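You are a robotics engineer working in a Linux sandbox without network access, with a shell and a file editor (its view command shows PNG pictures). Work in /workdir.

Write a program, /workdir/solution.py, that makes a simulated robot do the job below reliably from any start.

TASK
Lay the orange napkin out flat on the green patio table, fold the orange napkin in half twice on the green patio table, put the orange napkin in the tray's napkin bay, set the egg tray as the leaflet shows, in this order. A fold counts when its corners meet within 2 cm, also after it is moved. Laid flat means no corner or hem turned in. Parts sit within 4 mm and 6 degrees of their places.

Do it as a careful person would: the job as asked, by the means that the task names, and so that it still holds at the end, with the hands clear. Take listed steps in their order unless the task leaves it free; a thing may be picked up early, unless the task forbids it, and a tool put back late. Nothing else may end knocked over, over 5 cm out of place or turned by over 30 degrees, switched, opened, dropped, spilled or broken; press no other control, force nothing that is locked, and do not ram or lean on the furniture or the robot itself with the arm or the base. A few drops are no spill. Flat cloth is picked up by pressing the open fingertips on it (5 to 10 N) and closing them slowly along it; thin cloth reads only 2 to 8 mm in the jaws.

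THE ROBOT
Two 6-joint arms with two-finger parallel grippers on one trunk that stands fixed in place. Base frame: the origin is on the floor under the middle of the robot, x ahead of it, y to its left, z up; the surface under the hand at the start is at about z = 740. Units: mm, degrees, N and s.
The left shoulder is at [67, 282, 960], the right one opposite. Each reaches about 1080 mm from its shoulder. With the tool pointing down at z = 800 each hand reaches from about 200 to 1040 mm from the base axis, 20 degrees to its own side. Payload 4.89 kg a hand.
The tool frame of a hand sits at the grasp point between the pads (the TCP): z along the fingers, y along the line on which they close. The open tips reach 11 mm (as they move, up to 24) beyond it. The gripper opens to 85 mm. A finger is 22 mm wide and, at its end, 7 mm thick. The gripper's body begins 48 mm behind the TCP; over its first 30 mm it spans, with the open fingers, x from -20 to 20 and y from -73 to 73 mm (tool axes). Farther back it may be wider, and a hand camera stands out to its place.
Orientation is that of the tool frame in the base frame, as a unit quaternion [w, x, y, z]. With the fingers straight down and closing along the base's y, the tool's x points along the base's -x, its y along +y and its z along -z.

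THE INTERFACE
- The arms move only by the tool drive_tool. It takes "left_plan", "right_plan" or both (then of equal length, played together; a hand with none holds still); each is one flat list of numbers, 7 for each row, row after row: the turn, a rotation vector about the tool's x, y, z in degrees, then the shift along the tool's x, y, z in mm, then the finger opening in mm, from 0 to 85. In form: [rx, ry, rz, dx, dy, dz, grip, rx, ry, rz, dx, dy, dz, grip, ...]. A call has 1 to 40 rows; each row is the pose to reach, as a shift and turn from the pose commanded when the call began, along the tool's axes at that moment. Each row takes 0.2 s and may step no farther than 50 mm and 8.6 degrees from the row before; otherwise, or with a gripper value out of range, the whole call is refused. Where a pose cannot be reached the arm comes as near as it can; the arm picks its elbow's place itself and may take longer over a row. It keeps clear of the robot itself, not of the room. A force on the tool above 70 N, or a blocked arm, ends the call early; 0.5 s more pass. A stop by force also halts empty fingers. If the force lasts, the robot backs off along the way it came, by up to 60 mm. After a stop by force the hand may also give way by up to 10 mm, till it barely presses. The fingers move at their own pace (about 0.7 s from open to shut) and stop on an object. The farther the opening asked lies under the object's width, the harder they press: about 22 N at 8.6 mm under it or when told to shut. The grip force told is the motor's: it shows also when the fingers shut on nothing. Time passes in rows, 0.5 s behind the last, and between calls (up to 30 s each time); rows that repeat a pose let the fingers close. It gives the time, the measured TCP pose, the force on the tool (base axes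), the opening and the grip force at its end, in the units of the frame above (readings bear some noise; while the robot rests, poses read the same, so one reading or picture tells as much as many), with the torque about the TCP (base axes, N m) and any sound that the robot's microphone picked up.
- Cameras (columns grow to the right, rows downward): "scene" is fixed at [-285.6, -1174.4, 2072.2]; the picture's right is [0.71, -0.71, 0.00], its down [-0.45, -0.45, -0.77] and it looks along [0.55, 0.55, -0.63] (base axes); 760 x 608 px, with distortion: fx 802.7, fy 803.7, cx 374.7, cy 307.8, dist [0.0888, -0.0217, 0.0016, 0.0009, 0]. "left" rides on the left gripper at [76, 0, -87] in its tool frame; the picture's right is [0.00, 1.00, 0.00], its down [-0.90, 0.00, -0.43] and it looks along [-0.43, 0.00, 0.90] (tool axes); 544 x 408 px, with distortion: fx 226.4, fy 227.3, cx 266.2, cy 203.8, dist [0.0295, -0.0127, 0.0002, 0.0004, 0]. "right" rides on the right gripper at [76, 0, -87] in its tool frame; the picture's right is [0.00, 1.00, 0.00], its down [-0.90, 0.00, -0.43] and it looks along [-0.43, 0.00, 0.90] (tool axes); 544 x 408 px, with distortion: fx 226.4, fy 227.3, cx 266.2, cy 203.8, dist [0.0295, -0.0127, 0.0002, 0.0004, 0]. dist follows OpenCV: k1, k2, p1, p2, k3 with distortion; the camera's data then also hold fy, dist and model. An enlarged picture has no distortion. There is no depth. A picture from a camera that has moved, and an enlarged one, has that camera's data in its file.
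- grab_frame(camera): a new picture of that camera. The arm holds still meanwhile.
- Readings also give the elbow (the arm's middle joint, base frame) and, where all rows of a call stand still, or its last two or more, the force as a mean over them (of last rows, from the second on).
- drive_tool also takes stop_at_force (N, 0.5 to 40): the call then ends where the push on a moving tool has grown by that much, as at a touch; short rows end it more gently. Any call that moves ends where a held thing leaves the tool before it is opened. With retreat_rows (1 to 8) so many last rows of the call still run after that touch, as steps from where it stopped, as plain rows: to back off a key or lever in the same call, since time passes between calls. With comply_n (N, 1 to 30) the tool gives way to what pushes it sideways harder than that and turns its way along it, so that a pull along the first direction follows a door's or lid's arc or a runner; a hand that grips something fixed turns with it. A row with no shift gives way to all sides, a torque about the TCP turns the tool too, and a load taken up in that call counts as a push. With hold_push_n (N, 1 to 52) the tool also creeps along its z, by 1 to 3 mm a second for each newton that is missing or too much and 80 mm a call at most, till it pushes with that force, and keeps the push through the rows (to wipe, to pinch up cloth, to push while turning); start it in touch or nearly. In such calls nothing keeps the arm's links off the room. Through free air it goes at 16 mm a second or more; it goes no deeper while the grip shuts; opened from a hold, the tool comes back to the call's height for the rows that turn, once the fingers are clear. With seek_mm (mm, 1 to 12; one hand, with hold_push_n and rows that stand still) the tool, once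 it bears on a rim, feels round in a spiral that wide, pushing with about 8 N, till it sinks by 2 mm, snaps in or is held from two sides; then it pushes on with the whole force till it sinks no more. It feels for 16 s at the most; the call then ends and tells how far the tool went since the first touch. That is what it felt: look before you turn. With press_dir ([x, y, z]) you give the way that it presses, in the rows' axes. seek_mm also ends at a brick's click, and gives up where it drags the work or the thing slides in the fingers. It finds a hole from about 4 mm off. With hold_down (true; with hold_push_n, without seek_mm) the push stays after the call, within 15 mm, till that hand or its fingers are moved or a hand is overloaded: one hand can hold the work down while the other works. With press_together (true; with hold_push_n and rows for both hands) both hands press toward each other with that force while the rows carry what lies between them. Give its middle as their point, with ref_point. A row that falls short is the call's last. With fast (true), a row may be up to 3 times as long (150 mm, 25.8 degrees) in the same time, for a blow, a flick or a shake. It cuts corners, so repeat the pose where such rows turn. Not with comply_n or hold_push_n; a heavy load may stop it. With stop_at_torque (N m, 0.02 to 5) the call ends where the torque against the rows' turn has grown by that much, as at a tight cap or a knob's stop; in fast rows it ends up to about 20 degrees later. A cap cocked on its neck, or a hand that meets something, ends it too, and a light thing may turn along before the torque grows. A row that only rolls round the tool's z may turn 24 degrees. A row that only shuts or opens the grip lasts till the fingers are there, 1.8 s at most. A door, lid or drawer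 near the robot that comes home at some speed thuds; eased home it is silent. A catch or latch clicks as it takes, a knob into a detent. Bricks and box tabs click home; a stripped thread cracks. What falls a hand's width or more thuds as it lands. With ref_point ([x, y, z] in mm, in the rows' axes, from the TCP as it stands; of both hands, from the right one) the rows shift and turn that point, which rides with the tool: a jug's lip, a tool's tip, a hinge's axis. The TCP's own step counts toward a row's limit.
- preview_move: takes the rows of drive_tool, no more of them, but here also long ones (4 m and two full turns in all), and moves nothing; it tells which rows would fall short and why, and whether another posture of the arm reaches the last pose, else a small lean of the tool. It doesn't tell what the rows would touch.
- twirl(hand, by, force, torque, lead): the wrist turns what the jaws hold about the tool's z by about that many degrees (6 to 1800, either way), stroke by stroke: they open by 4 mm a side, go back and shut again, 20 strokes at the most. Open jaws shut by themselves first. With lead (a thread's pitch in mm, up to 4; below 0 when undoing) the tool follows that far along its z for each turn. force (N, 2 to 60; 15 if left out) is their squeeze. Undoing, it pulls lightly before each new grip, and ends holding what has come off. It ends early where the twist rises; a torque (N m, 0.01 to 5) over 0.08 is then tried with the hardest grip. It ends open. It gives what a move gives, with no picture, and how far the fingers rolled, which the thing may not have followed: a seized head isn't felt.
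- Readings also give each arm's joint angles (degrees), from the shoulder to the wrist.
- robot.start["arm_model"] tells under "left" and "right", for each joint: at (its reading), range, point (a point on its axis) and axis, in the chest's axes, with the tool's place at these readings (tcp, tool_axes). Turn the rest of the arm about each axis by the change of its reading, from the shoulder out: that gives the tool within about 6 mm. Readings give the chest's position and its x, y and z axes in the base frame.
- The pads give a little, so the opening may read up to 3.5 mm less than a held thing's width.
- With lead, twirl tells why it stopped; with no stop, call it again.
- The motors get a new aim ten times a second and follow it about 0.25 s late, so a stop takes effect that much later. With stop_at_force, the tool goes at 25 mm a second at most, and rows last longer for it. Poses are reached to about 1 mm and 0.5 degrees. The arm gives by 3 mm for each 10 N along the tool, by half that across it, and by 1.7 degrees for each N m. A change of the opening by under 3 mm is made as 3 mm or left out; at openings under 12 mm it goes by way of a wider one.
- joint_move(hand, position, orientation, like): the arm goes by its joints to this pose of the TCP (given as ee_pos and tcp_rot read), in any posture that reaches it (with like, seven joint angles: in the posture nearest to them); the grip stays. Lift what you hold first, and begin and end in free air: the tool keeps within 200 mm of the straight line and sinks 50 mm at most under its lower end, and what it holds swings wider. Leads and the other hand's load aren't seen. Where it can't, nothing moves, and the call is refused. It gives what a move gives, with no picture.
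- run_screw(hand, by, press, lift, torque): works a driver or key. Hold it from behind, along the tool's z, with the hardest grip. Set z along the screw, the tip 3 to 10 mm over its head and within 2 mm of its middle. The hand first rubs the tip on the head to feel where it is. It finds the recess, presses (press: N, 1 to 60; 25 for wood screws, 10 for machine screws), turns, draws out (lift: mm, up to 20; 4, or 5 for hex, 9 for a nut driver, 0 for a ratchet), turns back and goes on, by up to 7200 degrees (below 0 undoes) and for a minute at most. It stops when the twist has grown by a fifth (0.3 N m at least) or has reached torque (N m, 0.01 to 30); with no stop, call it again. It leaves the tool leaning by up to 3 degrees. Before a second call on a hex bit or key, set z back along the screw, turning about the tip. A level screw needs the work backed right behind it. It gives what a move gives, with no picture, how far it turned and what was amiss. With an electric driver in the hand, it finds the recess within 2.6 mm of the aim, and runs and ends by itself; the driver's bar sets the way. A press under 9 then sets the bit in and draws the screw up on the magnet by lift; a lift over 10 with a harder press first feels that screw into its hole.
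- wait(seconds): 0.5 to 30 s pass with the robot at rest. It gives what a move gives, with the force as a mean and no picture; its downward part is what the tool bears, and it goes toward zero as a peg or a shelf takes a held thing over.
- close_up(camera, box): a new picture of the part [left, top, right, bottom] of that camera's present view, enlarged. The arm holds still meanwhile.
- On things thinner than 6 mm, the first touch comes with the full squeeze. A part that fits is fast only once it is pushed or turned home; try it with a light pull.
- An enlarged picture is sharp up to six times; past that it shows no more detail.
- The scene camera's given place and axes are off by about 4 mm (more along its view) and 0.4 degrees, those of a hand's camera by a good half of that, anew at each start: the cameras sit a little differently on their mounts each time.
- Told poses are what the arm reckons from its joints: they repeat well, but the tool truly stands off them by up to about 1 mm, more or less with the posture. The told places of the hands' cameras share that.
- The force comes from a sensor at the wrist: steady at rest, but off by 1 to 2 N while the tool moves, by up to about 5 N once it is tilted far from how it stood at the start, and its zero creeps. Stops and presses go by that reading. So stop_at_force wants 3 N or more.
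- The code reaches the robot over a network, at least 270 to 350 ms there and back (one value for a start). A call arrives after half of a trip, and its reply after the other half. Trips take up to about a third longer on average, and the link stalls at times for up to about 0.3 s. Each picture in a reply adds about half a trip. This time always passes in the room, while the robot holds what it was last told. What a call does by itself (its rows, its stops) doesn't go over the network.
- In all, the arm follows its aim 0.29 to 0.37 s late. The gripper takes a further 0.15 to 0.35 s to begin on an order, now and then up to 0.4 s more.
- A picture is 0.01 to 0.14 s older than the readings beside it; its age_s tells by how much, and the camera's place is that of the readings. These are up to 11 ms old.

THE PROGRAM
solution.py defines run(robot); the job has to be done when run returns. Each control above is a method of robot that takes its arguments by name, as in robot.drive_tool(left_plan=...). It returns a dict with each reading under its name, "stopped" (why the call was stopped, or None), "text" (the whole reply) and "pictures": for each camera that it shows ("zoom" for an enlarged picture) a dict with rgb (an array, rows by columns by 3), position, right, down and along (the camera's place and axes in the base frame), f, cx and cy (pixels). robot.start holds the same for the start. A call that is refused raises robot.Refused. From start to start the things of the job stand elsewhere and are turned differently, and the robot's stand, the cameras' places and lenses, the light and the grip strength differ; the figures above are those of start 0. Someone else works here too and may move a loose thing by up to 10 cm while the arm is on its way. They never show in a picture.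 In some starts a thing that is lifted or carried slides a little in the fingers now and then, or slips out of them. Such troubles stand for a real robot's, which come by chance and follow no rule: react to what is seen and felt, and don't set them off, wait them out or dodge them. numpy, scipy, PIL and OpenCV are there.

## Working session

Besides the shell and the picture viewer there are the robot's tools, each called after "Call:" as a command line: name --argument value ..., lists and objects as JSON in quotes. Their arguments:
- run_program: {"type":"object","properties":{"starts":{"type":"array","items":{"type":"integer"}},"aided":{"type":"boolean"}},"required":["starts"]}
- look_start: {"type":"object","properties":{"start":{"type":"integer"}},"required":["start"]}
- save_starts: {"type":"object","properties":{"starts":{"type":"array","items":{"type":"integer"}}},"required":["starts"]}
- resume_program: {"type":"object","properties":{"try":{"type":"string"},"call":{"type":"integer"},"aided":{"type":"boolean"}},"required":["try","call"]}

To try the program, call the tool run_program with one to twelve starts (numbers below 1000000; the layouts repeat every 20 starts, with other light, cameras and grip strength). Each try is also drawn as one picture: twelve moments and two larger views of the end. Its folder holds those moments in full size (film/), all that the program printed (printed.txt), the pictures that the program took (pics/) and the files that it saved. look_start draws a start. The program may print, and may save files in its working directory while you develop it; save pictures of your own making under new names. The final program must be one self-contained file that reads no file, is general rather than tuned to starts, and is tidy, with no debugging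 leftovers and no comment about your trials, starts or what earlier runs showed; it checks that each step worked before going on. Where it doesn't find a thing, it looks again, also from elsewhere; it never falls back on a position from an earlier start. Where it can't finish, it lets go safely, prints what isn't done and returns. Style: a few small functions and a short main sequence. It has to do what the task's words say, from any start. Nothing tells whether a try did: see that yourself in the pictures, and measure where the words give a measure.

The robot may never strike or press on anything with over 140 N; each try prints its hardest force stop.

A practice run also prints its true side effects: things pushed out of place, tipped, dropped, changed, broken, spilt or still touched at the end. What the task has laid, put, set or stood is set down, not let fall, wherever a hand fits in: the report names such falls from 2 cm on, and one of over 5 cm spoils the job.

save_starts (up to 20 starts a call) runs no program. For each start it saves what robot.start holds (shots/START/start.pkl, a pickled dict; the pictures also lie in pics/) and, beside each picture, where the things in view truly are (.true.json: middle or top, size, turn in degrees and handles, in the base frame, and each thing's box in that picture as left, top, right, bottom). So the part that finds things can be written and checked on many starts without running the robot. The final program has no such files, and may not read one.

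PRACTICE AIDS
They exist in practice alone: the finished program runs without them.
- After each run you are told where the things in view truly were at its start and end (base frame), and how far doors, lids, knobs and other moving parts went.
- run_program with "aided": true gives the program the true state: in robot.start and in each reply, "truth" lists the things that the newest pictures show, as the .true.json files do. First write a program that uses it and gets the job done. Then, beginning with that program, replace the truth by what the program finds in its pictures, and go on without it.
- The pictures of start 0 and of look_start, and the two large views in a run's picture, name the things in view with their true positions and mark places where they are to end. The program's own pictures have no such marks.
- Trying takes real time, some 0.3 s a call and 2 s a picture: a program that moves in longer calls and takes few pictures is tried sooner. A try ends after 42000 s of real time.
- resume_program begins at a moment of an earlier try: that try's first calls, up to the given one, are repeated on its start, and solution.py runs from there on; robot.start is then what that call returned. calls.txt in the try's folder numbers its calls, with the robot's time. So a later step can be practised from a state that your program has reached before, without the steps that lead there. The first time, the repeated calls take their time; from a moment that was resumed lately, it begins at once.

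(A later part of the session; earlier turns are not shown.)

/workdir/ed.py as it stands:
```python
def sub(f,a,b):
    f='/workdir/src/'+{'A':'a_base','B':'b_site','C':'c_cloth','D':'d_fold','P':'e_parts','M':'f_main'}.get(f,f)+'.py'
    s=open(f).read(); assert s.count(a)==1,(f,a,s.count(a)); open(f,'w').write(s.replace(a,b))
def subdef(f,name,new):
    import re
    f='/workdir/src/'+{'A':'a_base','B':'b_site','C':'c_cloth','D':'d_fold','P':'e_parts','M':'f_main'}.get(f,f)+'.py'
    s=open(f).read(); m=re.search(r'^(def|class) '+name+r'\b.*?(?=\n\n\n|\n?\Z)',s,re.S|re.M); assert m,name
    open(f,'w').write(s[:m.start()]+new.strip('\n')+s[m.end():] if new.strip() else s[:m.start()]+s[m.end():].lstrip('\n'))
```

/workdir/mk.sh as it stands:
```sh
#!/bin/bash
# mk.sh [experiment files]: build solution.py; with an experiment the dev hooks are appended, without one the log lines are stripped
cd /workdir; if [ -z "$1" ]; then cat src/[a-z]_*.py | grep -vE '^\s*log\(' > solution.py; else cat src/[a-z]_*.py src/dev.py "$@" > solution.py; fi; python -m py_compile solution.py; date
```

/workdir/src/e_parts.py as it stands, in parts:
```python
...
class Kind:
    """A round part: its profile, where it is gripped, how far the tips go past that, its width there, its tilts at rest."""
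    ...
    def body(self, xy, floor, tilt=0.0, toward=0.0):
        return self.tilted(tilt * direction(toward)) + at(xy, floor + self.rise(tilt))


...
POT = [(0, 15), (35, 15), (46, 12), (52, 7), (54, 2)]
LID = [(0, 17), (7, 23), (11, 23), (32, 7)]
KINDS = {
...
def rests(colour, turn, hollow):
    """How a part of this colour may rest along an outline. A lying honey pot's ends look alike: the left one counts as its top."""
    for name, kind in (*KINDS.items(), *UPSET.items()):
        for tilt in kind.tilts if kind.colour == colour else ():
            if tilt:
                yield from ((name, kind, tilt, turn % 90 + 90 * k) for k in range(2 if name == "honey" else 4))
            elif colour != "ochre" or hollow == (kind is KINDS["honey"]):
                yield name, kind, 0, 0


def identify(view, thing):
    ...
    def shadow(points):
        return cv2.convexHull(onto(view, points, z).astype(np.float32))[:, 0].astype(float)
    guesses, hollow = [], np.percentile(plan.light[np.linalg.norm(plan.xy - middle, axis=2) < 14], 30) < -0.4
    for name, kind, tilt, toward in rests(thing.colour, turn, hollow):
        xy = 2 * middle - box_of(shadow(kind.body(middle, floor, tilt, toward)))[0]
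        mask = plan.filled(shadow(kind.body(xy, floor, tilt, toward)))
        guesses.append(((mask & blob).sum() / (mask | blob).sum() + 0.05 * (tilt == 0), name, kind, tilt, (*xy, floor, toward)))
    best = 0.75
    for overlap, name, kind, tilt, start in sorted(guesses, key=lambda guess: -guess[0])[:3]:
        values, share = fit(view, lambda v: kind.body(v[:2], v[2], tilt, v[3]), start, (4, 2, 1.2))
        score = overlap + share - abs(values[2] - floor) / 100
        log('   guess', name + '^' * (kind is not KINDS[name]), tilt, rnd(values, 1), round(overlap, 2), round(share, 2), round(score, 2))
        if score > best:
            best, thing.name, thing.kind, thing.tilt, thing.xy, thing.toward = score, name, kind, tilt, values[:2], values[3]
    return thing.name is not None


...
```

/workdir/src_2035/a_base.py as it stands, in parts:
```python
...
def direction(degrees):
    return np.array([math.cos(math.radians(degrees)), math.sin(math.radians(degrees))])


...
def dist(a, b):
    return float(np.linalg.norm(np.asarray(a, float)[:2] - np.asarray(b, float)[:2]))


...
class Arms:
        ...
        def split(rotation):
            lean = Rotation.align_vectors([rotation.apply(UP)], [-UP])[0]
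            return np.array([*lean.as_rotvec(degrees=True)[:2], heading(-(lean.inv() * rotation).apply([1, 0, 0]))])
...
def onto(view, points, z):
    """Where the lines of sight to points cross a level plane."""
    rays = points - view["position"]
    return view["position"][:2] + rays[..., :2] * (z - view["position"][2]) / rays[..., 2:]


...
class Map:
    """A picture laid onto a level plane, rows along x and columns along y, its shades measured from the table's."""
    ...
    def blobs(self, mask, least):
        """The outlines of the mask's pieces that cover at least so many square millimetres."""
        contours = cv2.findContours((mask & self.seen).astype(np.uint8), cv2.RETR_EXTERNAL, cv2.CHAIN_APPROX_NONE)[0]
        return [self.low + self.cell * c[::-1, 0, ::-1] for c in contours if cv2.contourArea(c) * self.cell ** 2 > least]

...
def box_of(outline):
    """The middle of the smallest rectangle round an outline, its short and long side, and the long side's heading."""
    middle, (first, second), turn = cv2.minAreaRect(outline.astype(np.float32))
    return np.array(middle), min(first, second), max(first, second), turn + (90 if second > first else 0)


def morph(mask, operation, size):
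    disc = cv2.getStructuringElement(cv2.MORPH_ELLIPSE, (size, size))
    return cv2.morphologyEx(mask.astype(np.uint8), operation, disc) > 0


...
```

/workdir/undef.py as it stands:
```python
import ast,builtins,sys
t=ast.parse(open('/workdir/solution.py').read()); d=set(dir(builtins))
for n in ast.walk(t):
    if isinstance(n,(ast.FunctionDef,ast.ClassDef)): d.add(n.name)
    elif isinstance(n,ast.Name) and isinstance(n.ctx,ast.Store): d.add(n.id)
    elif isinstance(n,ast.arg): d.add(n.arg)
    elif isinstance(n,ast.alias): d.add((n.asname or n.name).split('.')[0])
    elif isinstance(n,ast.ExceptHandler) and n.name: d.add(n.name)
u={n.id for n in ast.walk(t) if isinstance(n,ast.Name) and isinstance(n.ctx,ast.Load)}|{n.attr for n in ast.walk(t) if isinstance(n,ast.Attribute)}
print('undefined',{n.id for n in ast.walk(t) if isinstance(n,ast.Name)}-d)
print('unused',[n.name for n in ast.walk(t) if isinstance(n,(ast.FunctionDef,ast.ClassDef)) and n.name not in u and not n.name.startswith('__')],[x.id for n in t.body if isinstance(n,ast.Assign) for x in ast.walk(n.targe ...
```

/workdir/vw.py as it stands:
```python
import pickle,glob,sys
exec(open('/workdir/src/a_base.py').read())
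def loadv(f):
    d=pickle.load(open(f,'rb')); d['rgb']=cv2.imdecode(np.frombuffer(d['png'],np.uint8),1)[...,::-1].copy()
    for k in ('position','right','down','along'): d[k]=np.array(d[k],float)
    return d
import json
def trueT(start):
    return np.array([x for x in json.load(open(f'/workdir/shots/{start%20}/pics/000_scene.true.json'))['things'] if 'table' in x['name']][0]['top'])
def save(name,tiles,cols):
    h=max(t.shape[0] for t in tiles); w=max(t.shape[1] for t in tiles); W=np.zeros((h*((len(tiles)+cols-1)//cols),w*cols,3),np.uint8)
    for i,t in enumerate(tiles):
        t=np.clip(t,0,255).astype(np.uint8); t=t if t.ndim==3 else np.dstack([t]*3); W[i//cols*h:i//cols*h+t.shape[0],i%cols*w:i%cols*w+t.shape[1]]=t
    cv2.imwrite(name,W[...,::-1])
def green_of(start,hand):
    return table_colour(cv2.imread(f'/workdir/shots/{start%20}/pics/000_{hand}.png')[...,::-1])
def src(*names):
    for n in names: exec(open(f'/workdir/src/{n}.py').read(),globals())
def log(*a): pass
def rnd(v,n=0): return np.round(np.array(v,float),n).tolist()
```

```bash
cd /workdir && rm -f v/a.png; ./vv.py v/a.png 4 380 045_start19:348 045_start19:358 045_start19:364 045_start8:280 045_start8:286 045_start8:296 045_start8:305 045_start8:314; python t23.py runs/045_start8 runs/045_start19 | grep lid; cat vv.py; grep -n "lid" runs/045_start8/log.txt | tail -40 | cut -c1-200
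```

```text
('lid', 0, ('lid', 0)) 2 score>= 1.91 lead>= 0.75 045_start8:269(0) 045_start19:335(0)
('lid', 130, ('lid', 0)) 1 score>= 1.26 lead>= 0.07 045_start8:290(0)
('lid', 130, ('lid^', 128)) 11 score>= 1.16 lead>= 0.02 045_start8:280(0) 045_start8:286(28) 045_start8:296(17) 045_start8:305(271) 045_start8:314(268) 045_start19:348(169) 045_start19:358(-2) 045_start19:364(125) 045_start19:375(91) 045_start19:401(246) 045_start19:405(68)
#!/usr/bin/env python
"""vv.py out cols width run:call ... : raw views with true napkin corners"""
exec(open('/workdir/vw.py').read())
tiles=[]; W=int(sys.argv[3])
for a in sys.argv[4:]:
    run,n=a.split(':'); d=loadv(f'/workdir/runs/{run}/v{int(n):03d}.pkl'); im=d['rgb'].copy(); s=W/im.shape[1]; im=cv2.resize(im,None,fx=s,fy=s,interpolation=cv2.INTER_AREA)
    for t in d['truth'] or []:
        if t['name']=='orange napkin':
            for i,p in enumerate(project(d,np.array(t['own_corners']))*s): cv2.circle(im,tuple(int(v) for v in p),3,(0,0,255),-1); cv2.putText(im,str(i),(int(p[0])+3,int(p[1])-3),0,.4,(0,0,255),1)
    cv2.putText(im,a.replace('_start','/'),(3,14),0,.5,(255,255,255),1); tiles.append(im)
H=max(t.shape[0] for t in tiles); tiles=[np.pad(t,((0,H-t.shape[0]),(0,0),(0,0))) for t in tiles]
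save(sys.argv[1],tiles,int(sys.argv[2]))
395:   TRUE ('honey pot lid', [831, -302, 756], 0, -8.0)
396:   guess lid 0 [831.4, -303.3, 740.7, 0.0] 1.01 1.0 2.0
402:   DROP lid 2
411:   TRUE ('honey pot lid', [821, -240, 754], 128, -156.0)
412:   guess lid 0 [818.3, -238.5, 718.6, 0.0] 0.82 0.38 0.99
421:   TRUE ('honey pot lid', [824, -247, 754], 128, 160.0)
422:   guess lid 0 [818.4, -250.8, 719.9, 0.0] 0.82 0.34 0.96
429:   TRUE ('honey pot lid', [824, -247, 754], 128, 160.0)
430:   guess lid 0 [821.0, -251.3, 739.3, 0.0] 0.84 0.48 1.31
439:   TRUE ('honey pot lid', [821, -244, 754], 128, -162.0)
440:   guess lid 0 [814.9, -242.8, 721.3, 0.0] 0.82 0.38 1.01
452:   TRUE ('honey pot lid', [563, 89, 754], 128, -147.0)
453:   guess lid 0 [561.0, 84.8, 723.7, 0.0] 0.83 0.39 1.06
467:   TRUE ('honey pot lid', [563, 93, 754], 127, -149.0)
468:   guess lid 0 [560.5, 88.6, 716.7, 0.0] 0.82 0.41 1.0
486:   TRUE ('honey pot', [562, 459, 768], 0, 14.0) ('honey pot lid', [554, 459, 801], 105, -75.0)
487:   placed lid [561.5, 459.0, 769.7] [0.5, 1.9, -13.3] 0.7444444444444445
```

View /workdir/v/a.png

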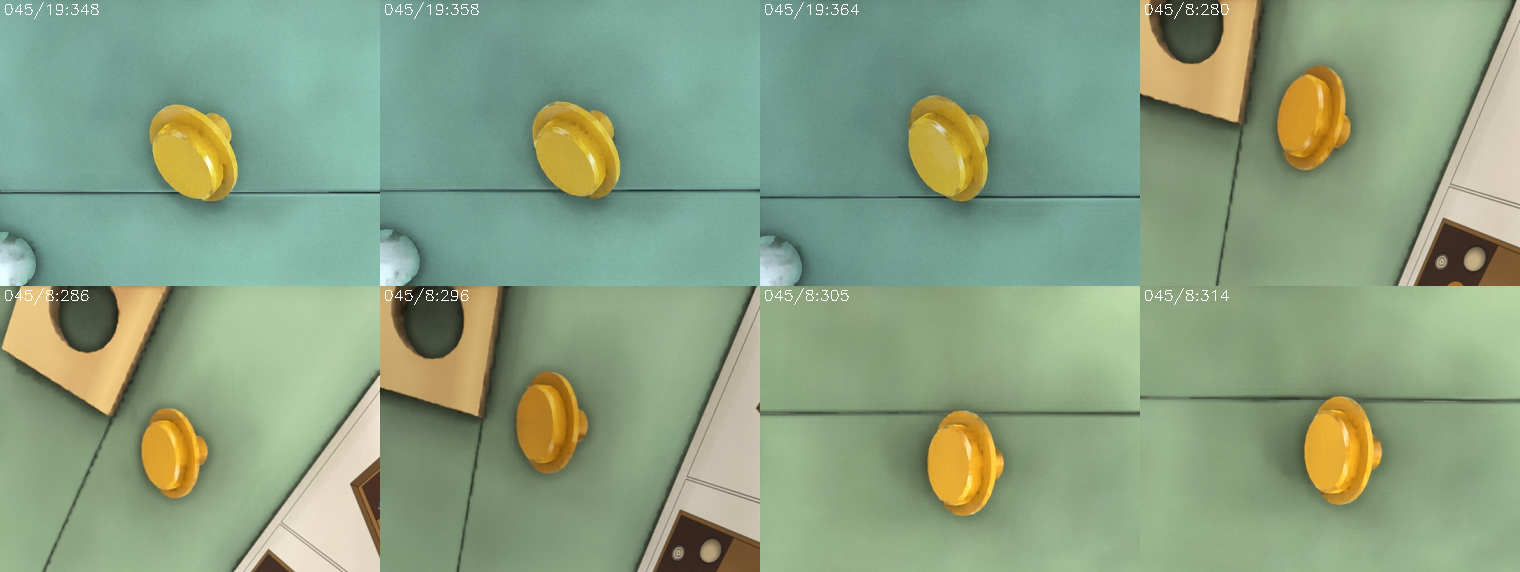

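```bash
cd /workdir && cat > t24.py <<'EOF'
exec(open('/workdir/vw.py').read()); src('b_site','c_cloth','d_fold','e_parts')
V=[('045_start19',n) for n in (348,358,364,375,401,405)]+[('045_start8',n) for n in (280,286,290,296,305,314)]
data=[]
for r,n in V:
    v=loadv(f'runs/{r}/v{n:03d}.pkl')
    if v['green'] is None: v['green']=green_of(int(r.split('start')[1]),v['cam'])
    t=[t for t in v['truth'] if t['name']=='honey pot lid'][0]
    if n in(348,280): print(t)
    c=np.array(t['centre'][:2],float); plan=Map(v,c-50,c+50,768,0.25)
    m=morph(plan.red-plan.blue>0.3,cv2.MORPH_OPEN,5); o=min(plan.blobs(m,300),key=lambda o:dist(o.mean(0),c))
    mo=cv2.moments(o.astype(np.float32)); ax=0.5*math.degrees(math.atan2(2*mo['mu11'],mo['mu20']-mo['mu02']))
    data.append((v,o,ax,c)); print(r,n,np.round(box_of(o)[1:],1),round(ax),t['yaw'])
D=np.array([direction(a) for a in range(0,360,6)])
def prof(p): return [(0,p[0]),(p[1],p[2]),(p[1]+p[3],p[2]),(p[5],p[4])]
def res(p,v,o,q):
    k=Kind('ochre',prof(p),9,7,46,(128,)); s=onto(v,k.body(q[:2],740,128,q[2]),768)
    return (s@D.T).max(0)-(o@D.T).max(0)
p0=np.array([16.5,7,23,3,7.5,28]); Q=[]
for v,o,ax,c in data:
    rs=[least_squares(lambda q:res(p0,v,o,q),[*c,ax+s]) for s in(90,-90)]; b=min(rs,key=lambda r:r.cost); Q.append(b.x); print([round(r.cost,1) for r in rs],np.round(b.x,1))
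def allres(x): return np.concatenate([res(x[:6],v,o,x[6+3*i:9+3*i]) for i,(v,o,_,_) in enumerate(data)]+[[3*(x[1]-7)]])
r=least_squares(allres,np.r_[p0,np.ravel(Q)],max_nfev=15); print(np.round(r.x[:6],1),np.sqrt(np.mean(r.fun**2))); print(np.round(r.x[6:].reshape(-1,3),1))
EOF
python t24.py
```

```text
{'name': 'honey pot lid', 'centre': [469.0, -210.0, 754.0], 'size': [46.0, 46.0, 32.0], 'yaw': 77.0, 'tilt': 128, 'foot_top_z': [719.0, 790.0]}
045_start19 348 [36.  42.5 77.2] 45 77.0
045_start19 358 [36.  42.7 14.6] 46 77.0
045_start19 364 [36.  42.3 63.4] 31 79.0
045_start19 375 [ 36.6  41.7 153.4] 8 121.0
045_start19 401 [35.8 43.2  2.5] -25 87.0
045_start19 405 [ 36.2  41.7 118.8] -27 87.0
{'name': 'honey pot lid', 'centre': [821.0, -240.0, 754.0], 'size': [46.0, 46.0, 32.0], 'yaw': -156.0, 'tilt': 128, 'foot_top_z': [722.0, 787.0]}
045_start8 280 [37.5 39.8 45. ] 86 -156.0
045_start8 286 [37.  40.2 90. ] -51 160.0
045_start8 290 [37. 41. 90.] -53 160.0
045_start8 296 [ 35.7  41.6 135.8] -77 -162.0
045_start8 305 [ 35.6  41.9 153.4] 4 -147.0
045_start8 314 [ 35.4  41.5 149.2] 1 -149.0
[np.float64(15.8), np.float64(22.1)] [ 469.5 -211.6  135.8]
[np.float64(16.7), np.float64(25.3)] [ 469.6 -211.5  135.6]
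[np.float64(16.4), np.float64(22.1)] [ 466.  -216.1  121.5]
[np.float64(15.3), np.float64(22.1)] [ 491.9 -134.8   97.5]
[np.float64(12.8), np.float64(27.8)] [ 519.6 -137.    63.5]
[np.float64(13.4), np.float64(18.7)] [ 519.7 -137.2   63.9]
[np.float64(14.3), np.float64(10.8)] [ 815.1 -241.2   -2.1]
[np.float64(12.4), np.float64(16.0)] [ 818.8 -251.8   37. ]
[np.float64(12.0), np.float64(19.3)] [ 818.8 -251.5   36.4]
[np.float64(10.1), np.float64(15.1)] [ 815.4 -246.2   14.3]
[np.float64(6.1), np.float64(14.5)] [562.   84.7  91.8]
[np.float64(6.5), np.float64(14.2)] [562.6  88.9  90.9]
[16.4  7.  23.2  3.8  8.  30.1] 0.1621027059725535
[[ 470.  -212.1  135.2]
 [ 470.1 -212.   135.5]
 [ 466.4 -216.7  121.8]
 [ 492.  -135.6   97.9]
 [ 519.2 -137.7   63.3]
 [ 519.3 -137.9   63.2]
 [ 814.3 -241.2   -1.6]
 [ 818.2 -252.2   37. ]
 [ 818.2 -252.    36.8]
 [ 814.6 -246.4   14.5]
 [ 562.    84.    92.1]
 [ 562.6   88.2   90.7]]
```

```bash
cd /workdir && PYTHONPATH=. python - <<'EOF'
from ed import *
sub('P','LID = [(0, 17), (7, 23), (11, 23), (32, 7)]','LID = [(0, 16.5), (7, 23), (11, 23), (30, 8), (32, 5)]')
sub('P','''                yield from ((name, kind, tilt, turn % 90 + 90 * k) for k in range(2 if name == "honey" else 4))''',
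'''                for step in {"honey": (0, 90), "lid": range(0, 360, 18)}.get(name, (0, 90, 180, 270)):
                    yield name, kind, tilt, turn % 90 + step''')
sub('P','key=lambda guess: -guess[0])[:3]','key=lambda guess: -guess[0])[:4]')
EOF
python t23.py runs/045_* runs/034_* runs/043_*
```

```text
('cup', 0, ('cup', 0)) 182 score>= 1.55 lead>= 0.39
('cup', 180, ('cup^', 0)) 15 score>= 1.91 lead>= 0.82
('cup', 80, ('cup', 84)) 20 score>= 1.2 lead>= 0.14
('egg', 0, ('egg', 0)) 95 score>= 1.88 lead>= 0.63
('egg', 100, ('egg', 103)) 18 score>= 1.8 lead>= 0.39
('egg', 110, ('egg', 103)) 8 score>= 1.53 lead>= 0.10
('honey', 0, ('honey', 0)) 44 score>= 1.84 lead>= 0.68
('honey', 180, ('honey^', 0)) 3 score>= 1.97 lead>= 0.39
('honey', 90, ('honey', 90)) 25 score>= 1.67 lead>= 0.47
('lid', 0, ('lid', 0)) 48 score>= 1.91 lead>= 0.23
('lid', 130, ('lid^', 128)) 12 score>= 1.61 lead>= 0.00 045_start19:348(135) 045_start19:358(136) 045_start19:364(121) 045_start19:375(98) 045_start19:401(64) 045_start19:405(64) 045_start8:280(359) 045_start8:286(37) 045_start8:290(37) 045_start8:296(375) 045_start8:305(91) 045_start8:314(91)
('pepper', 0, ('pepper', 0)) 54 score>= 0.78 lead>= 0.50
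('pepper', 90, ('pepper', 90)) 4 score>= 1.22 lead>= 0.19
('salt', 0, ('salt', 0)) 51 score>= 1.89 lead>= 1.15
('salt', 90, ('salt', 90)) 15 score>= 1.67 lead>= 0.32
```

```bash
cd /workdir && ./mk.sh e19.py && python undef.py
```

```text
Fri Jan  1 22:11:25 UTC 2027
undefined set()
unused ['true_T'] []
```

Call:
run_program --starts '[8,12,16,19,23,25,30,34]' --aided true

```text
start 8: the program ran to its end; ended at 937 s after 393 calls; force stops 0; side effects: none; picture: runs/046_start8/film.png
truly, at the start (base frame, mm): orange napkin middle [702.0, 106.0, 760.0], its own corners [[666.0, 139.0, 741.0], [618.0, 57.0, 742.0], [776.0, 68.0, 741.0], [788.0, 201.0, 741.0]], 27% lying open; green patio table top [780.0, 120.0, 740.0], turned -90.0 degrees; tray's napkin bay top [699.0, 458.0, 746.0], turned -90.0 degrees; egg cup middle [637.0, -420.0, 762.0], turned -152.0 degrees; boiled egg middle [573.0, -244.0, 768.0], turned -92.0 degrees; egg cup middle [583.0, -129.0, 762.0], turned 8.0 degrees; boiled egg middle [611.0, -42.0, 768.0], turned 0.0 degrees; salt pot middle [499.0, -23.0, 767.0], turned -25.0 degrees; pepper pot middle [479.0, -130.0, 767.0], turned -6.0 degrees; honey pot middle [511.0, -296.0, 762.0], turned -95.0 degrees; honey pot lid middle [831.0, -302.0, 756.0], turned -8.0 degrees; egg tray middle [638.0, 458.0, 753.0], turned -90.0 degrees
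truly, at the end (base frame, mm): orange napkin middle [734.0, 467.0, 760.0], its own corners [[675.0, 506.0, 762.0], [726.0, 447.0, 747.0], [744.0, 401.0, 747.0], [745.0, 465.0, 778.0]], 19% lying open; green patio table top [780.0, 120.0, 740.0], turned -90.0 degrees; tray's napkin bay top [699.0, 458.0, 746.0], turned -90.0 degrees; egg cup middle [566.0, 390.0, 768.0], turned -93.0 degrees; boiled egg middle [567.0, 527.0, 808.0], turned -92.0 degrees; egg cup middle [567.0, 527.0, 768.0], turned 45.0 degrees; boiled egg middle [566.0, 390.0, 808.0], turned -117.0 degrees; salt pot middle [504.0, 498.0, 773.0], turned -19.0 degrees; pepper pot middle [504.0, 418.0, 773.0], turned 165.0 degrees; honey pot middle [561.0, 457.0, 768.0], turned 40.0 degrees; honey pot lid middle [561.0, 457.0, 799.0], turned -16.0 degrees; divider board middle [585.0, -613.0, 776.0], turned -90.0 degrees; egg tray middle [638.0, 458.0, 753.0], turned -90.0 degrees; cane plate middle [498.0, -660.0, 757.0], turned -90.0 degrees; grooved shelf board middle [635.0, -660.0, 776.0], turned -90.0 degrees; divider board middle [585.0, -707.0, 776.0], turned -90.0 degrees
done {'on': 1, 'most': {'cup': 2, 'egg': 1}, 'cup': 2, 'egg': 1, 'honey': 1, 'lid': 1, 'salt': 1, 'pepper': 1}

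start 12: the program ran to its end; ended at 897 s after 368 calls; force stops 0; side effects: none; picture: runs/046_start12/film.png
truly, at the start (base frame, mm): orange napkin middle [708.0, 123.0, 759.0], its own corners [[668.0, 151.0, 741.0], [614.0, 88.0, 747.0], [787.0, 81.0, 743.0], [813.0, 217.0, 741.0]], 28% lying open; green patio table top [830.0, 70.0, 740.0], turned -90.0 degrees; tray's napkin bay top [749.0, 408.0, 746.0], turned -90.0 degrees; egg cup middle [883.0, -248.0, 762.0], turned -86.0 degrees; boiled egg middle [693.0, -462.0, 768.0], turned -44.0 degrees; egg cup middle [876.0, -95.0, 762.0], turned 163.0 degrees; boiled egg middle [759.0, -76.0, 768.0], turned -84.0 degrees; salt pot middle [610.0, -71.0, 767.0], turned 27.0 degrees; pepper pot middle [657.0, -296.0, 767.0], turned -106.0 degrees; honey pot middle [582.0, -277.0, 762.0], turned -54.0 degrees; honey pot lid middle [835.0, -365.0, 756.0], turned -165.0 degrees; egg tray middle [688.0, 408.0, 753.0], turned -90.0 degrees
truly, at the end (base frame, mm): orange napkin middle [783.0, 337.0, 756.0], its own corners [[759.0, 169.0, 741.0], [750.0, 230.0, 743.0], [819.0, 402.0, 753.0], [799.0, 321.0, 765.0]], 32% lying open; green patio table top [830.0, 70.0, 740.0], turned -90.0 degrees; tray's napkin bay top [749.0, 408.0, 746.0], turned -90.0 degrees; egg cup middle [617.0, 476.0, 768.0], turned -39.0 degrees; boiled egg middle [616.0, 339.0, 808.0], turned -14.0 degrees; egg cup middle [616.0, 338.0, 768.0], turned 164.0 degrees; boiled egg middle [617.0, 476.0, 808.0], turned -70.0 degrees; salt pot middle [554.0, 448.0, 773.0], turned 49.0 degrees; pepper pot middle [555.0, 368.0, 773.0], turned -105.0 degrees; honey pot middle [611.0, 407.0, 768.0], turned -12.0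 degrees; honey pot lid middle [611.0, 408.0, 799.0], turned 12.0 degrees; divider board middle [635.0, -663.0, 776.0], turned -90.0 degrees; egg tray middle [688.0, 408.0, 753.0], turned -90.0 degrees; cane plate middle [548.0, -710.0, 757.0], turned -90.0 degrees; grooved shelf board middle [685.0, -710.0, 776.0], turned -90.0 degrees; divider board middle [635.0, -757.0, 776.0], turned -90.0 degrees
done {'on': 1, 'most': {'cup': 2, 'egg': 1}, 'cup': 1, 'honey': 1, 'lid': 1, 'salt': 1, 'pepper': 1}

start 16: the program ran to its end; ended at 1064 s after 437 calls; force stops 0; side effects: none; picture: runs/046_start16/film.png
truly, at the start (base frame, mm): orange napkin middle [597.0, 110.0, 758.0], its own corners [[560.0, 148.0, 741.0], [507.0, 48.0, 741.0], [670.0, 57.0, 746.0], [714.0, 188.0, 741.0]], 31% lying open; green patio table top [730.0, 70.0, 740.0], turned -90.0 degrees; tray's napkin bay top [649.0, 408.0, 746.0], turned -90.0 degrees; egg cup middle [634.0, -77.0, 762.0], turned -1.0 degrees; boiled egg middle [643.0, -198.0, 768.0], turned -36.0 degrees; egg cup middle [617.0, -427.0, 762.0], turned -66.0 degrees; boiled egg middle [760.0, -286.0, 768.0], turned 59.0 degrees; salt pot middle [769.0, -25.0, 767.0], turned -33.0 degrees; pepper pot middle [567.0, -213.0, 767.0], turned -30.0 degrees; honey pot middle [720.0, -388.0, 762.0], turned -10.0 degrees; honey pot lid middle [574.0, -296.0, 756.0], turned 158.0 degrees; egg tray middle [588.0, 408.0, 753.0], turned -90.0 degrees; leaflet middle [940.0, -196.0, 873.0], turned -85.0 degrees
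truly, at the end (base frame, mm): orange napkin middle [691.0, 429.0, 764.0], its own corners [[647.0, 433.0, 747.0], [655.0, 361.0, 747.0], [729.0, 399.0, 754.0], [707.0, 406.0, 756.0]], 20% lying open; green patio table top [730.0, 70.0, 740.0], turned -90.0 degrees; tray's napkin bay top [649.0, 408.0, 746.0], turned -90.0 degrees; egg cup middle [516.0, 477.0, 768.0], turned 55.0 degrees; egg cup middle [515.0, 339.0, 768.0], turned -67.0 degrees; boiled egg middle [515.0, 339.0, 808.0], turned 59.0 degrees; salt pot middle [454.0, 448.0, 773.0], turned -45.0 degrees; pepper pot middle [453.0, 368.0, 773.0], turned -31.0 degrees; honey pot middle [511.0, 407.0, 768.0], turned 97.0 degrees; honey pot lid middle [510.0, 407.0, 799.0], turned -165.0 degrees; egg tray middle [588.0, 408.0, 753.0], turned -90.0 degrees; divider board middle [535.0, -663.0, 776.0], turned -90.0 degrees; cane plate middle [448.0, -710.0, 757.0], turned -90.0 degrees; grooved shelf board middle [585.0, -710.0, 776.0], turned -90.0 degrees; divider board middle [535.0, -757.0, 776.0], turned -90.0 degrees; plain shelf board middle [635.0, -710.0, 776.0], turned -90.0 degrees
done {'on': 1, 'most': {'cup': 2, 'egg': 1}, 'cup': 2, 'egg': 1, 'honey': 1, 'lid': 1, 'salt': 1, 'pepper': 1}

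start 19: the program ran to its end; ended at 1117 s after 449 calls; force stops 0; side effects: none; picture: runs/046_start19/film.png
truly, at the start (base frame, mm): orange napkin middle [598.0, 4.0, 758.0], its own corners [[576.0, 34.0, 741.0], [526.0, -36.0, 741.0], [689.0, -49.0, 741.0], [653.0, 80.0, 749.0]], 20% lying open; green patio table top [730.0, -30.0, 740.0], turned -90.0 degrees; tray's napkin bay top [649.0, 308.0, 746.0], turned -90.0 degrees; egg cup middle [470.0, -184.0, 762.0], turned -168.0 degrees; boiled egg middle [697.0, -178.0, 768.0], turned 21.0 degrees; egg cup middle [601.0, -314.0, 762.0], turned 21.0 degrees; boiled egg middle [754.0, -525.0, 768.0], turned 169.0 degrees; salt pot middle [524.0, -315.0, 767.0], turned 41.0 degrees; pepper pot middle [605.0, -225.0, 767.0], turned 113.0 degrees; honey pot middle [784.0, -333.0, 762.0], turned -180.0 degrees; honey pot lid middle [450.0, -368.0, 756.0], turned 95.0 degrees; egg tray middle [588.0, 308.0, 753.0], turned -90.0 degrees; leaflet middle [941.0, -217.0, 873.0], turned -96.0 degrees
truly, at the end (base frame, mm): orange napkin middle [658.0, 329.0, 765.0], its own corners [[668.0, 346.0, 747.0], [601.0, 356.0, 747.0], [699.0, 319.0, 766.0], [645.0, 224.0, 771.0]], 16% lying open; green patio table top [730.0, -30.0, 740.0], turned -90.0 degrees; tray's napkin bay top [649.0, 308.0, 746.0], turned -90.0 degrees; egg cup middle [515.0, 239.0, 768.0], turned -162.0 degrees; boiled egg middle [516.0, 378.0, 808.0], turned -26.0 degrees; egg cup middle [516.0, 378.0, 768.0], turned -138.0 degrees; boiled egg middle [515.0, 238.0, 808.0], turned 169.0 degrees; salt pot middle [454.0, 348.0, 773.0], turned 44.0 degrees; pepper pot middle [453.0, 269.0, 773.0], turned 15.0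 degrees; honey pot middle [509.0, 309.0, 768.0], turned 168.0 degrees; honey pot lid middle [509.0, 309.0, 799.0], turned -166.0 degrees; egg tray middle [588.0, 308.0, 753.0], turned -90.0 degrees; divider board middle [535.0, -763.0, 776.0], turned -90.0 degrees
done {'on': 1, 'most': {'cup': 2, 'egg': 1}, 'cup': 2, 'egg': 1, 'honey': 1, 'lid': 1, 'salt': 1, 'pepper': 1}

start 23: the program ran to its end; ended at 1093 s after 458 calls; force stops 0; side effects: none; picture: runs/046_start23/film.png
truly, at the start (base frame, mm): orange napkin middle [667.0, 27.0, 759.0], its own corners [[622.0, 51.0, 741.0], [599.0, -39.0, 741.0], [761.0, 25.0, 741.0], [708.0, 131.0, 741.0]], 25% lying open; green patio table top [780.0, 20.0, 740.0], turned -90.0 degrees; tray's napkin bay top [699.0, 358.0, 746.0], turned -90.0 degrees; egg cup middle [776.0, -159.0, 762.0], turned -156.0 degrees; boiled egg middle [587.0, -211.0, 768.0], turned -97.0 degrees; egg cup middle [736.0, -422.0, 762.0], turned -5.0 degrees; boiled egg middle [479.0, -39.0, 768.0], turned 51.0 degrees; salt pot middle [631.0, -318.0, 767.0], turned -140.0 degrees; pepper pot middle [666.0, -482.0, 767.0], turned 159.0 degrees; honey pot middle [549.0, -402.0, 762.0], turned -49.0 degrees; honey pot lid middle [701.0, -177.0, 756.0], turned 167.0 degrees; egg tray middle [638.0, 358.0, 753.0], turned -90.0 degrees; leaflet middle [964.0, -219.0, 873.0], turned -92.0 degrees
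truly, at the end (base frame, mm): orange napkin middle [735.0, 311.0, 755.0], its own corners [[714.0, 139.0, 741.0], [735.0, 199.0, 743.0], [770.0, 386.0, 748.0], [723.0, 385.0, 747.0]], 32% lying open; green patio table top [780.0, 20.0, 740.0], turned -90.0 degrees; tray's napkin bay top [699.0, 358.0, 746.0], turned -90.0 degrees; egg cup middle [566.0, 289.0, 768.0], turned 144.0 degrees; egg cup middle [566.0, 427.0, 768.0], turned -163.0 degrees; boiled egg middle [566.0, 289.0, 808.0], turned 50.0 degrees; salt pot middle [504.0, 398.0, 773.0], turned -139.0 degrees; pepper pot middle [504.0, 318.0, 773.0], turned 170.0 degrees; honey pot middle [561.0, 358.0, 768.0], turned -35.0 degrees; honey pot lid middle [561.0, 358.0, 799.0], turned -76.0 degrees; egg tray middle [638.0, 358.0, 753.0], turned -90.0 degrees; divider board middle [585.0, -713.0, 776.0], turned -90.0 degrees; cane plate middle [498.0, -760.0, 757.0], turned -90.0 degrees; grooved shelf board middle [635.0, -760.0, 776.0], turned -90.0 degrees
done {'on': 1, 'most': {'cup': 2, 'egg': 1}, 'cup': 2, 'egg': 1, 'honey': 1, 'lid': 1, 'pepper': 1}

start 25: the program ran to its end; ended at 841 s after 364 calls; force stops 0; side effects: none; picture: runs/046_start25/film.png
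truly, at the start (base frame, mm): orange napkin middle [646.0, 4.0, 759.0], its own corners [[610.0, 32.0, 741.0], [562.0, -34.0, 741.0], [743.0, -58.0, 741.0], [708.0, 102.0, 741.0]], 26% lying open; green patio table top [780.0, 20.0, 740.0], turned -90.0 degrees; tray's napkin bay top [699.0, 358.0, 746.0], turned -90.0 degrees; egg cup middle [493.0, -505.0, 762.0], turned -146.0 degrees; boiled egg middle [604.0, -144.0, 768.0], turned -85.0 degrees; egg cup middle [577.0, -498.0, 762.0], turned 35.0 degrees; boiled egg middle [710.0, -453.0, 768.0], turned -175.0 degrees; salt pot middle [497.0, -66.0, 767.0], turned -170.0 degrees; pepper pot middle [824.0, -149.0, 767.0], turned -141.0 degrees; honey pot middle [628.0, -399.0, 762.0], turned 0.0 degrees; honey pot lid middle [620.0, -276.0, 756.0], turned -163.0 degrees; leaflet middle [978.0, -328.0, 873.0], turned -93.0 degrees; egg tray middle [638.0, 358.0, 753.0], turned -90.0 degrees; divider board middle [585.0, -713.0, 776.0], turned -90.0 degrees; roof board middle [735.0, -760.0, 790.0], turned -90.0 degrees; plain shelf board middle [685.0, -760.0, 776.0], turned -90.0 degrees
truly, at the end (base frame, mm): orange napkin middle [718.0, 278.0, 755.0], its own corners [[698.0, 137.0, 741.0], [688.0, 180.0, 746.0], [750.0, 374.0, 747.0], [696.0, 286.0, 747.0]], 34% lying open; green patio table top [780.0, 20.0, 740.0], turned -90.0 degrees; tray's napkin bay top [699.0, 358.0, 746.0], turned -90.0 degrees; egg cup middle [565.0, 289.0, 768.0], turned -146.0 degrees; boiled egg middle [567.0, 427.0, 808.0], turned -114.0 degrees; egg cup middle [567.0, 427.0, 768.0], turned -120.0 degrees; boiled egg middle [565.0, 289.0, 808.0], turned -174.0 degrees; salt pot middle [503.0, 398.0, 773.0], turned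 -67.0 degrees; pepper pot middle [505.0, 319.0, 773.0], turned -139.0 degrees; honey pot middle [560.0, 358.0, 768.0], turned 95.0 degrees; honey pot lid middle [560.0, 357.0, 799.0], turned -74.0 degrees; egg tray middle [638.0, 358.0, 753.0], turned -90.0 degrees; divider board middle [585.0, -713.0, 776.0], turned -90.0 degrees; cane plate middle [498.0, -760.0, 757.0], turned -90.0 degrees; grooved shelf board middle [635.0, -760.0, 776.0], turned -90.0 degrees
done {'on': 1, 'most': {'cup': 2, 'egg': 1}, 'cup': 2, 'egg': 1, 'honey': 1, 'salt': 1}

start 30: the program ran to its end; ended at 1004 s after 406 calls; force stops 0; side effects: none; picture: runs/046_start30/film.png
truly, at the start (base frame, mm): orange napkin middle [737.0, 188.0, 760.0], its own corners [[707.0, 221.0, 741.0], [647.0, 138.0, 746.0], [801.0, 136.0, 741.0], [855.0, 250.0, 741.0]], 27% lying open; green patio table top [830.0, 120.0, 740.0], turned -90.0 degrees; tray's napkin bay top [749.0, 458.0, 746.0], turned -90.0 degrees; egg cup middle [663.0, -272.0, 762.0], turned 178.0 degrees; boiled egg middle [717.0, -127.0, 768.0], turned -30.0 degrees; egg cup middle [828.0, -41.0, 762.0], turned -64.0 degrees; boiled egg middle [569.0, -36.0, 768.0], turned -64.0 degrees; salt pot middle [700.0, -61.0, 767.0], turned 33.0 degrees; pepper pot middle [586.0, -136.0, 767.0], turned 97.0 degrees; honey pot middle [918.0, -87.0, 762.0], turned -10.0 degrees; honey pot lid middle [602.0, -399.0, 756.0], turned -1.0 degrees; egg tray middle [688.0, 458.0, 753.0], turned -90.0 degrees
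truly, at the end (base frame, mm): orange napkin middle [771.0, 476.0, 764.0], its own corners [[761.0, 493.0, 747.0], [748.0, 488.0, 750.0], [796.0, 465.0, 772.0], [830.0, 417.0, 747.0]], 17% lying open; green patio table top [830.0, 120.0, 740.0], turned -90.0 degrees; tray's napkin bay top [749.0, 458.0, 746.0], turned -90.0 degrees; egg cup middle [617.0, 527.0, 768.0], turned 148.0 degrees; boiled egg middle [617.0, 527.0, 808.0], turned 159.0 degrees; egg cup middle [617.0, 389.0, 768.0], turned -108.0 degrees; boiled egg middle [617.0, 389.0, 808.0], turned -64.0 degrees; salt pot middle [555.0, 498.0, 773.0], turned -126.0 degrees; pepper pot middle [554.0, 418.0, 773.0], turned 107.0 degrees; honey pot middle [610.0, 457.0, 768.0], turned 84.0 degrees; honey pot lid middle [611.0, 456.0, 799.0], turned 88.0 degrees; divider board middle [635.0, -613.0, 776.0], turned -90.0 degrees; cane plate middle [548.0, -660.0, 757.0], turned -90.0 degrees; egg tray middle [688.0, 458.0, 753.0], turned -90.0 degrees; divider board middle [635.0, -707.0, 776.0], turned -90.0 degrees; grooved shelf board middle [685.0, -660.0, 776.0], turned -90.0 degrees
done {'on': 1, 'most': {'cup': 2, 'egg': 1}, 'cup': 2, 'egg': 1, 'honey': 1, 'salt': 1, 'pepper': 1}

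start 34: the program ran to its end; ended at 868 s after 359 calls; force stops 0; side effects: none; picture: runs/046_start34/film.png
truly, at the start (base frame, mm): orange napkin middle [737.0, 74.0, 760.0], its own corners [[698.0, 83.0, 741.0], [657.0, 7.0, 747.0], [838.0, 45.0, 741.0], [806.0, 183.0, 741.0]], 28% lying open; green patio table top [830.0, 20.0, 740.0], turned -90.0 degrees; tray's napkin bay top [749.0, 358.0, 746.0], turned -90.0 degrees; egg cup middle [723.0, -135.0, 762.0], turned -6.0 degrees; boiled egg middle [852.0, -178.0, 768.0], turned 89.0 degrees; egg cup middle [554.0, -434.0, 762.0], turned -126.0 degrees; boiled egg middle [741.0, -309.0, 768.0], turned 41.0 degrees; salt pot middle [588.0, -156.0, 767.0], turned 65.0 degrees; pepper pot middle [720.0, -238.0, 767.0], turned -15.0 degrees; honey pot middle [548.0, -303.0, 762.0], turned 158.0 degrees; honey pot lid middle [625.0, -225.0, 756.0], turned 52.0 degrees; egg tray middle [688.0, 358.0, 753.0], turned -90.0 degrees; leaflet middle [1031.0, -260.0, 873.0], turned -85.0 degrees
truly, at the end (base frame, mm): orange napkin middle [777.0, 344.0, 760.0], its own corners [[770.0, 385.0, 746.0], [747.0, 304.0, 747.0], [776.0, 397.0, 747.0], [826.0, 365.0, 773.0]], 22% lying open; green patio table top [830.0, 20.0, 740.0], turned -90.0 degrees; tray's napkin bay top [749.0, 358.0, 746.0], turned -90.0 degrees; egg cup middle [617.0, 427.0, 768.0], turned 110.0 degrees; boiled egg middle [616.0, 289.0, 808.0], turned 58.0 degrees; egg cup middle [616.0, 289.0, 768.0], turned -127.0 degrees; salt pot middle [553.0, 399.0, 773.0], turned 65.0 degrees; pepper pot middle [554.0, 318.0, 773.0], turned 0.0 degrees; honey pot middle [610.0, 358.0, 768.0], turned -112.0 degrees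; honey pot lid middle [610.0, 358.0, 799.0], turned 92.0 degrees; egg tray middle [688.0, 358.0, 753.0], turned -90.0 degrees; divider board middle [635.0, -713.0, 776.0], turned -90.0 degrees; cane plate middle [548.0, -760.0, 757.0], turned -90.0 degrees
done {'on': 1, 'most': {'cup': 2, 'egg': 1}, 'cup': 2, 'egg': 1, 'lid': 1}
```

```bash
cd /workdir; cp -r src src_2230; for s in 16 23 34; do echo == $s; grep -n "TRUE\|lean " runs/046_start$s/log.txt | grep -A1 "808" | cut -c1-160 | tail -4; done; for s in 8 12 16 19 23 25 30 34; do echo -n "$s: "; grep "guess" runs/046_start$s/log.txt | grep '\^' | awk '$NF>1.5{print $2}' | sort | uniq -c | tr '\n' ' '; echo; done; ls runs/046_start16/film | tail -3
```

```text
== 16
== 23
== 34
8:       1 honey^       4 lid^ 
12:       4 honey^ 
16:       1 honey^       2 lid^ 
19:       3 honey^ 
23:       5 honey^ 
25:       3 honey^ 
30:       1 cup^       3 honey^ 
34:       4 honey^ 
09_770s.png
10_909s.png
11_1064s.png
```

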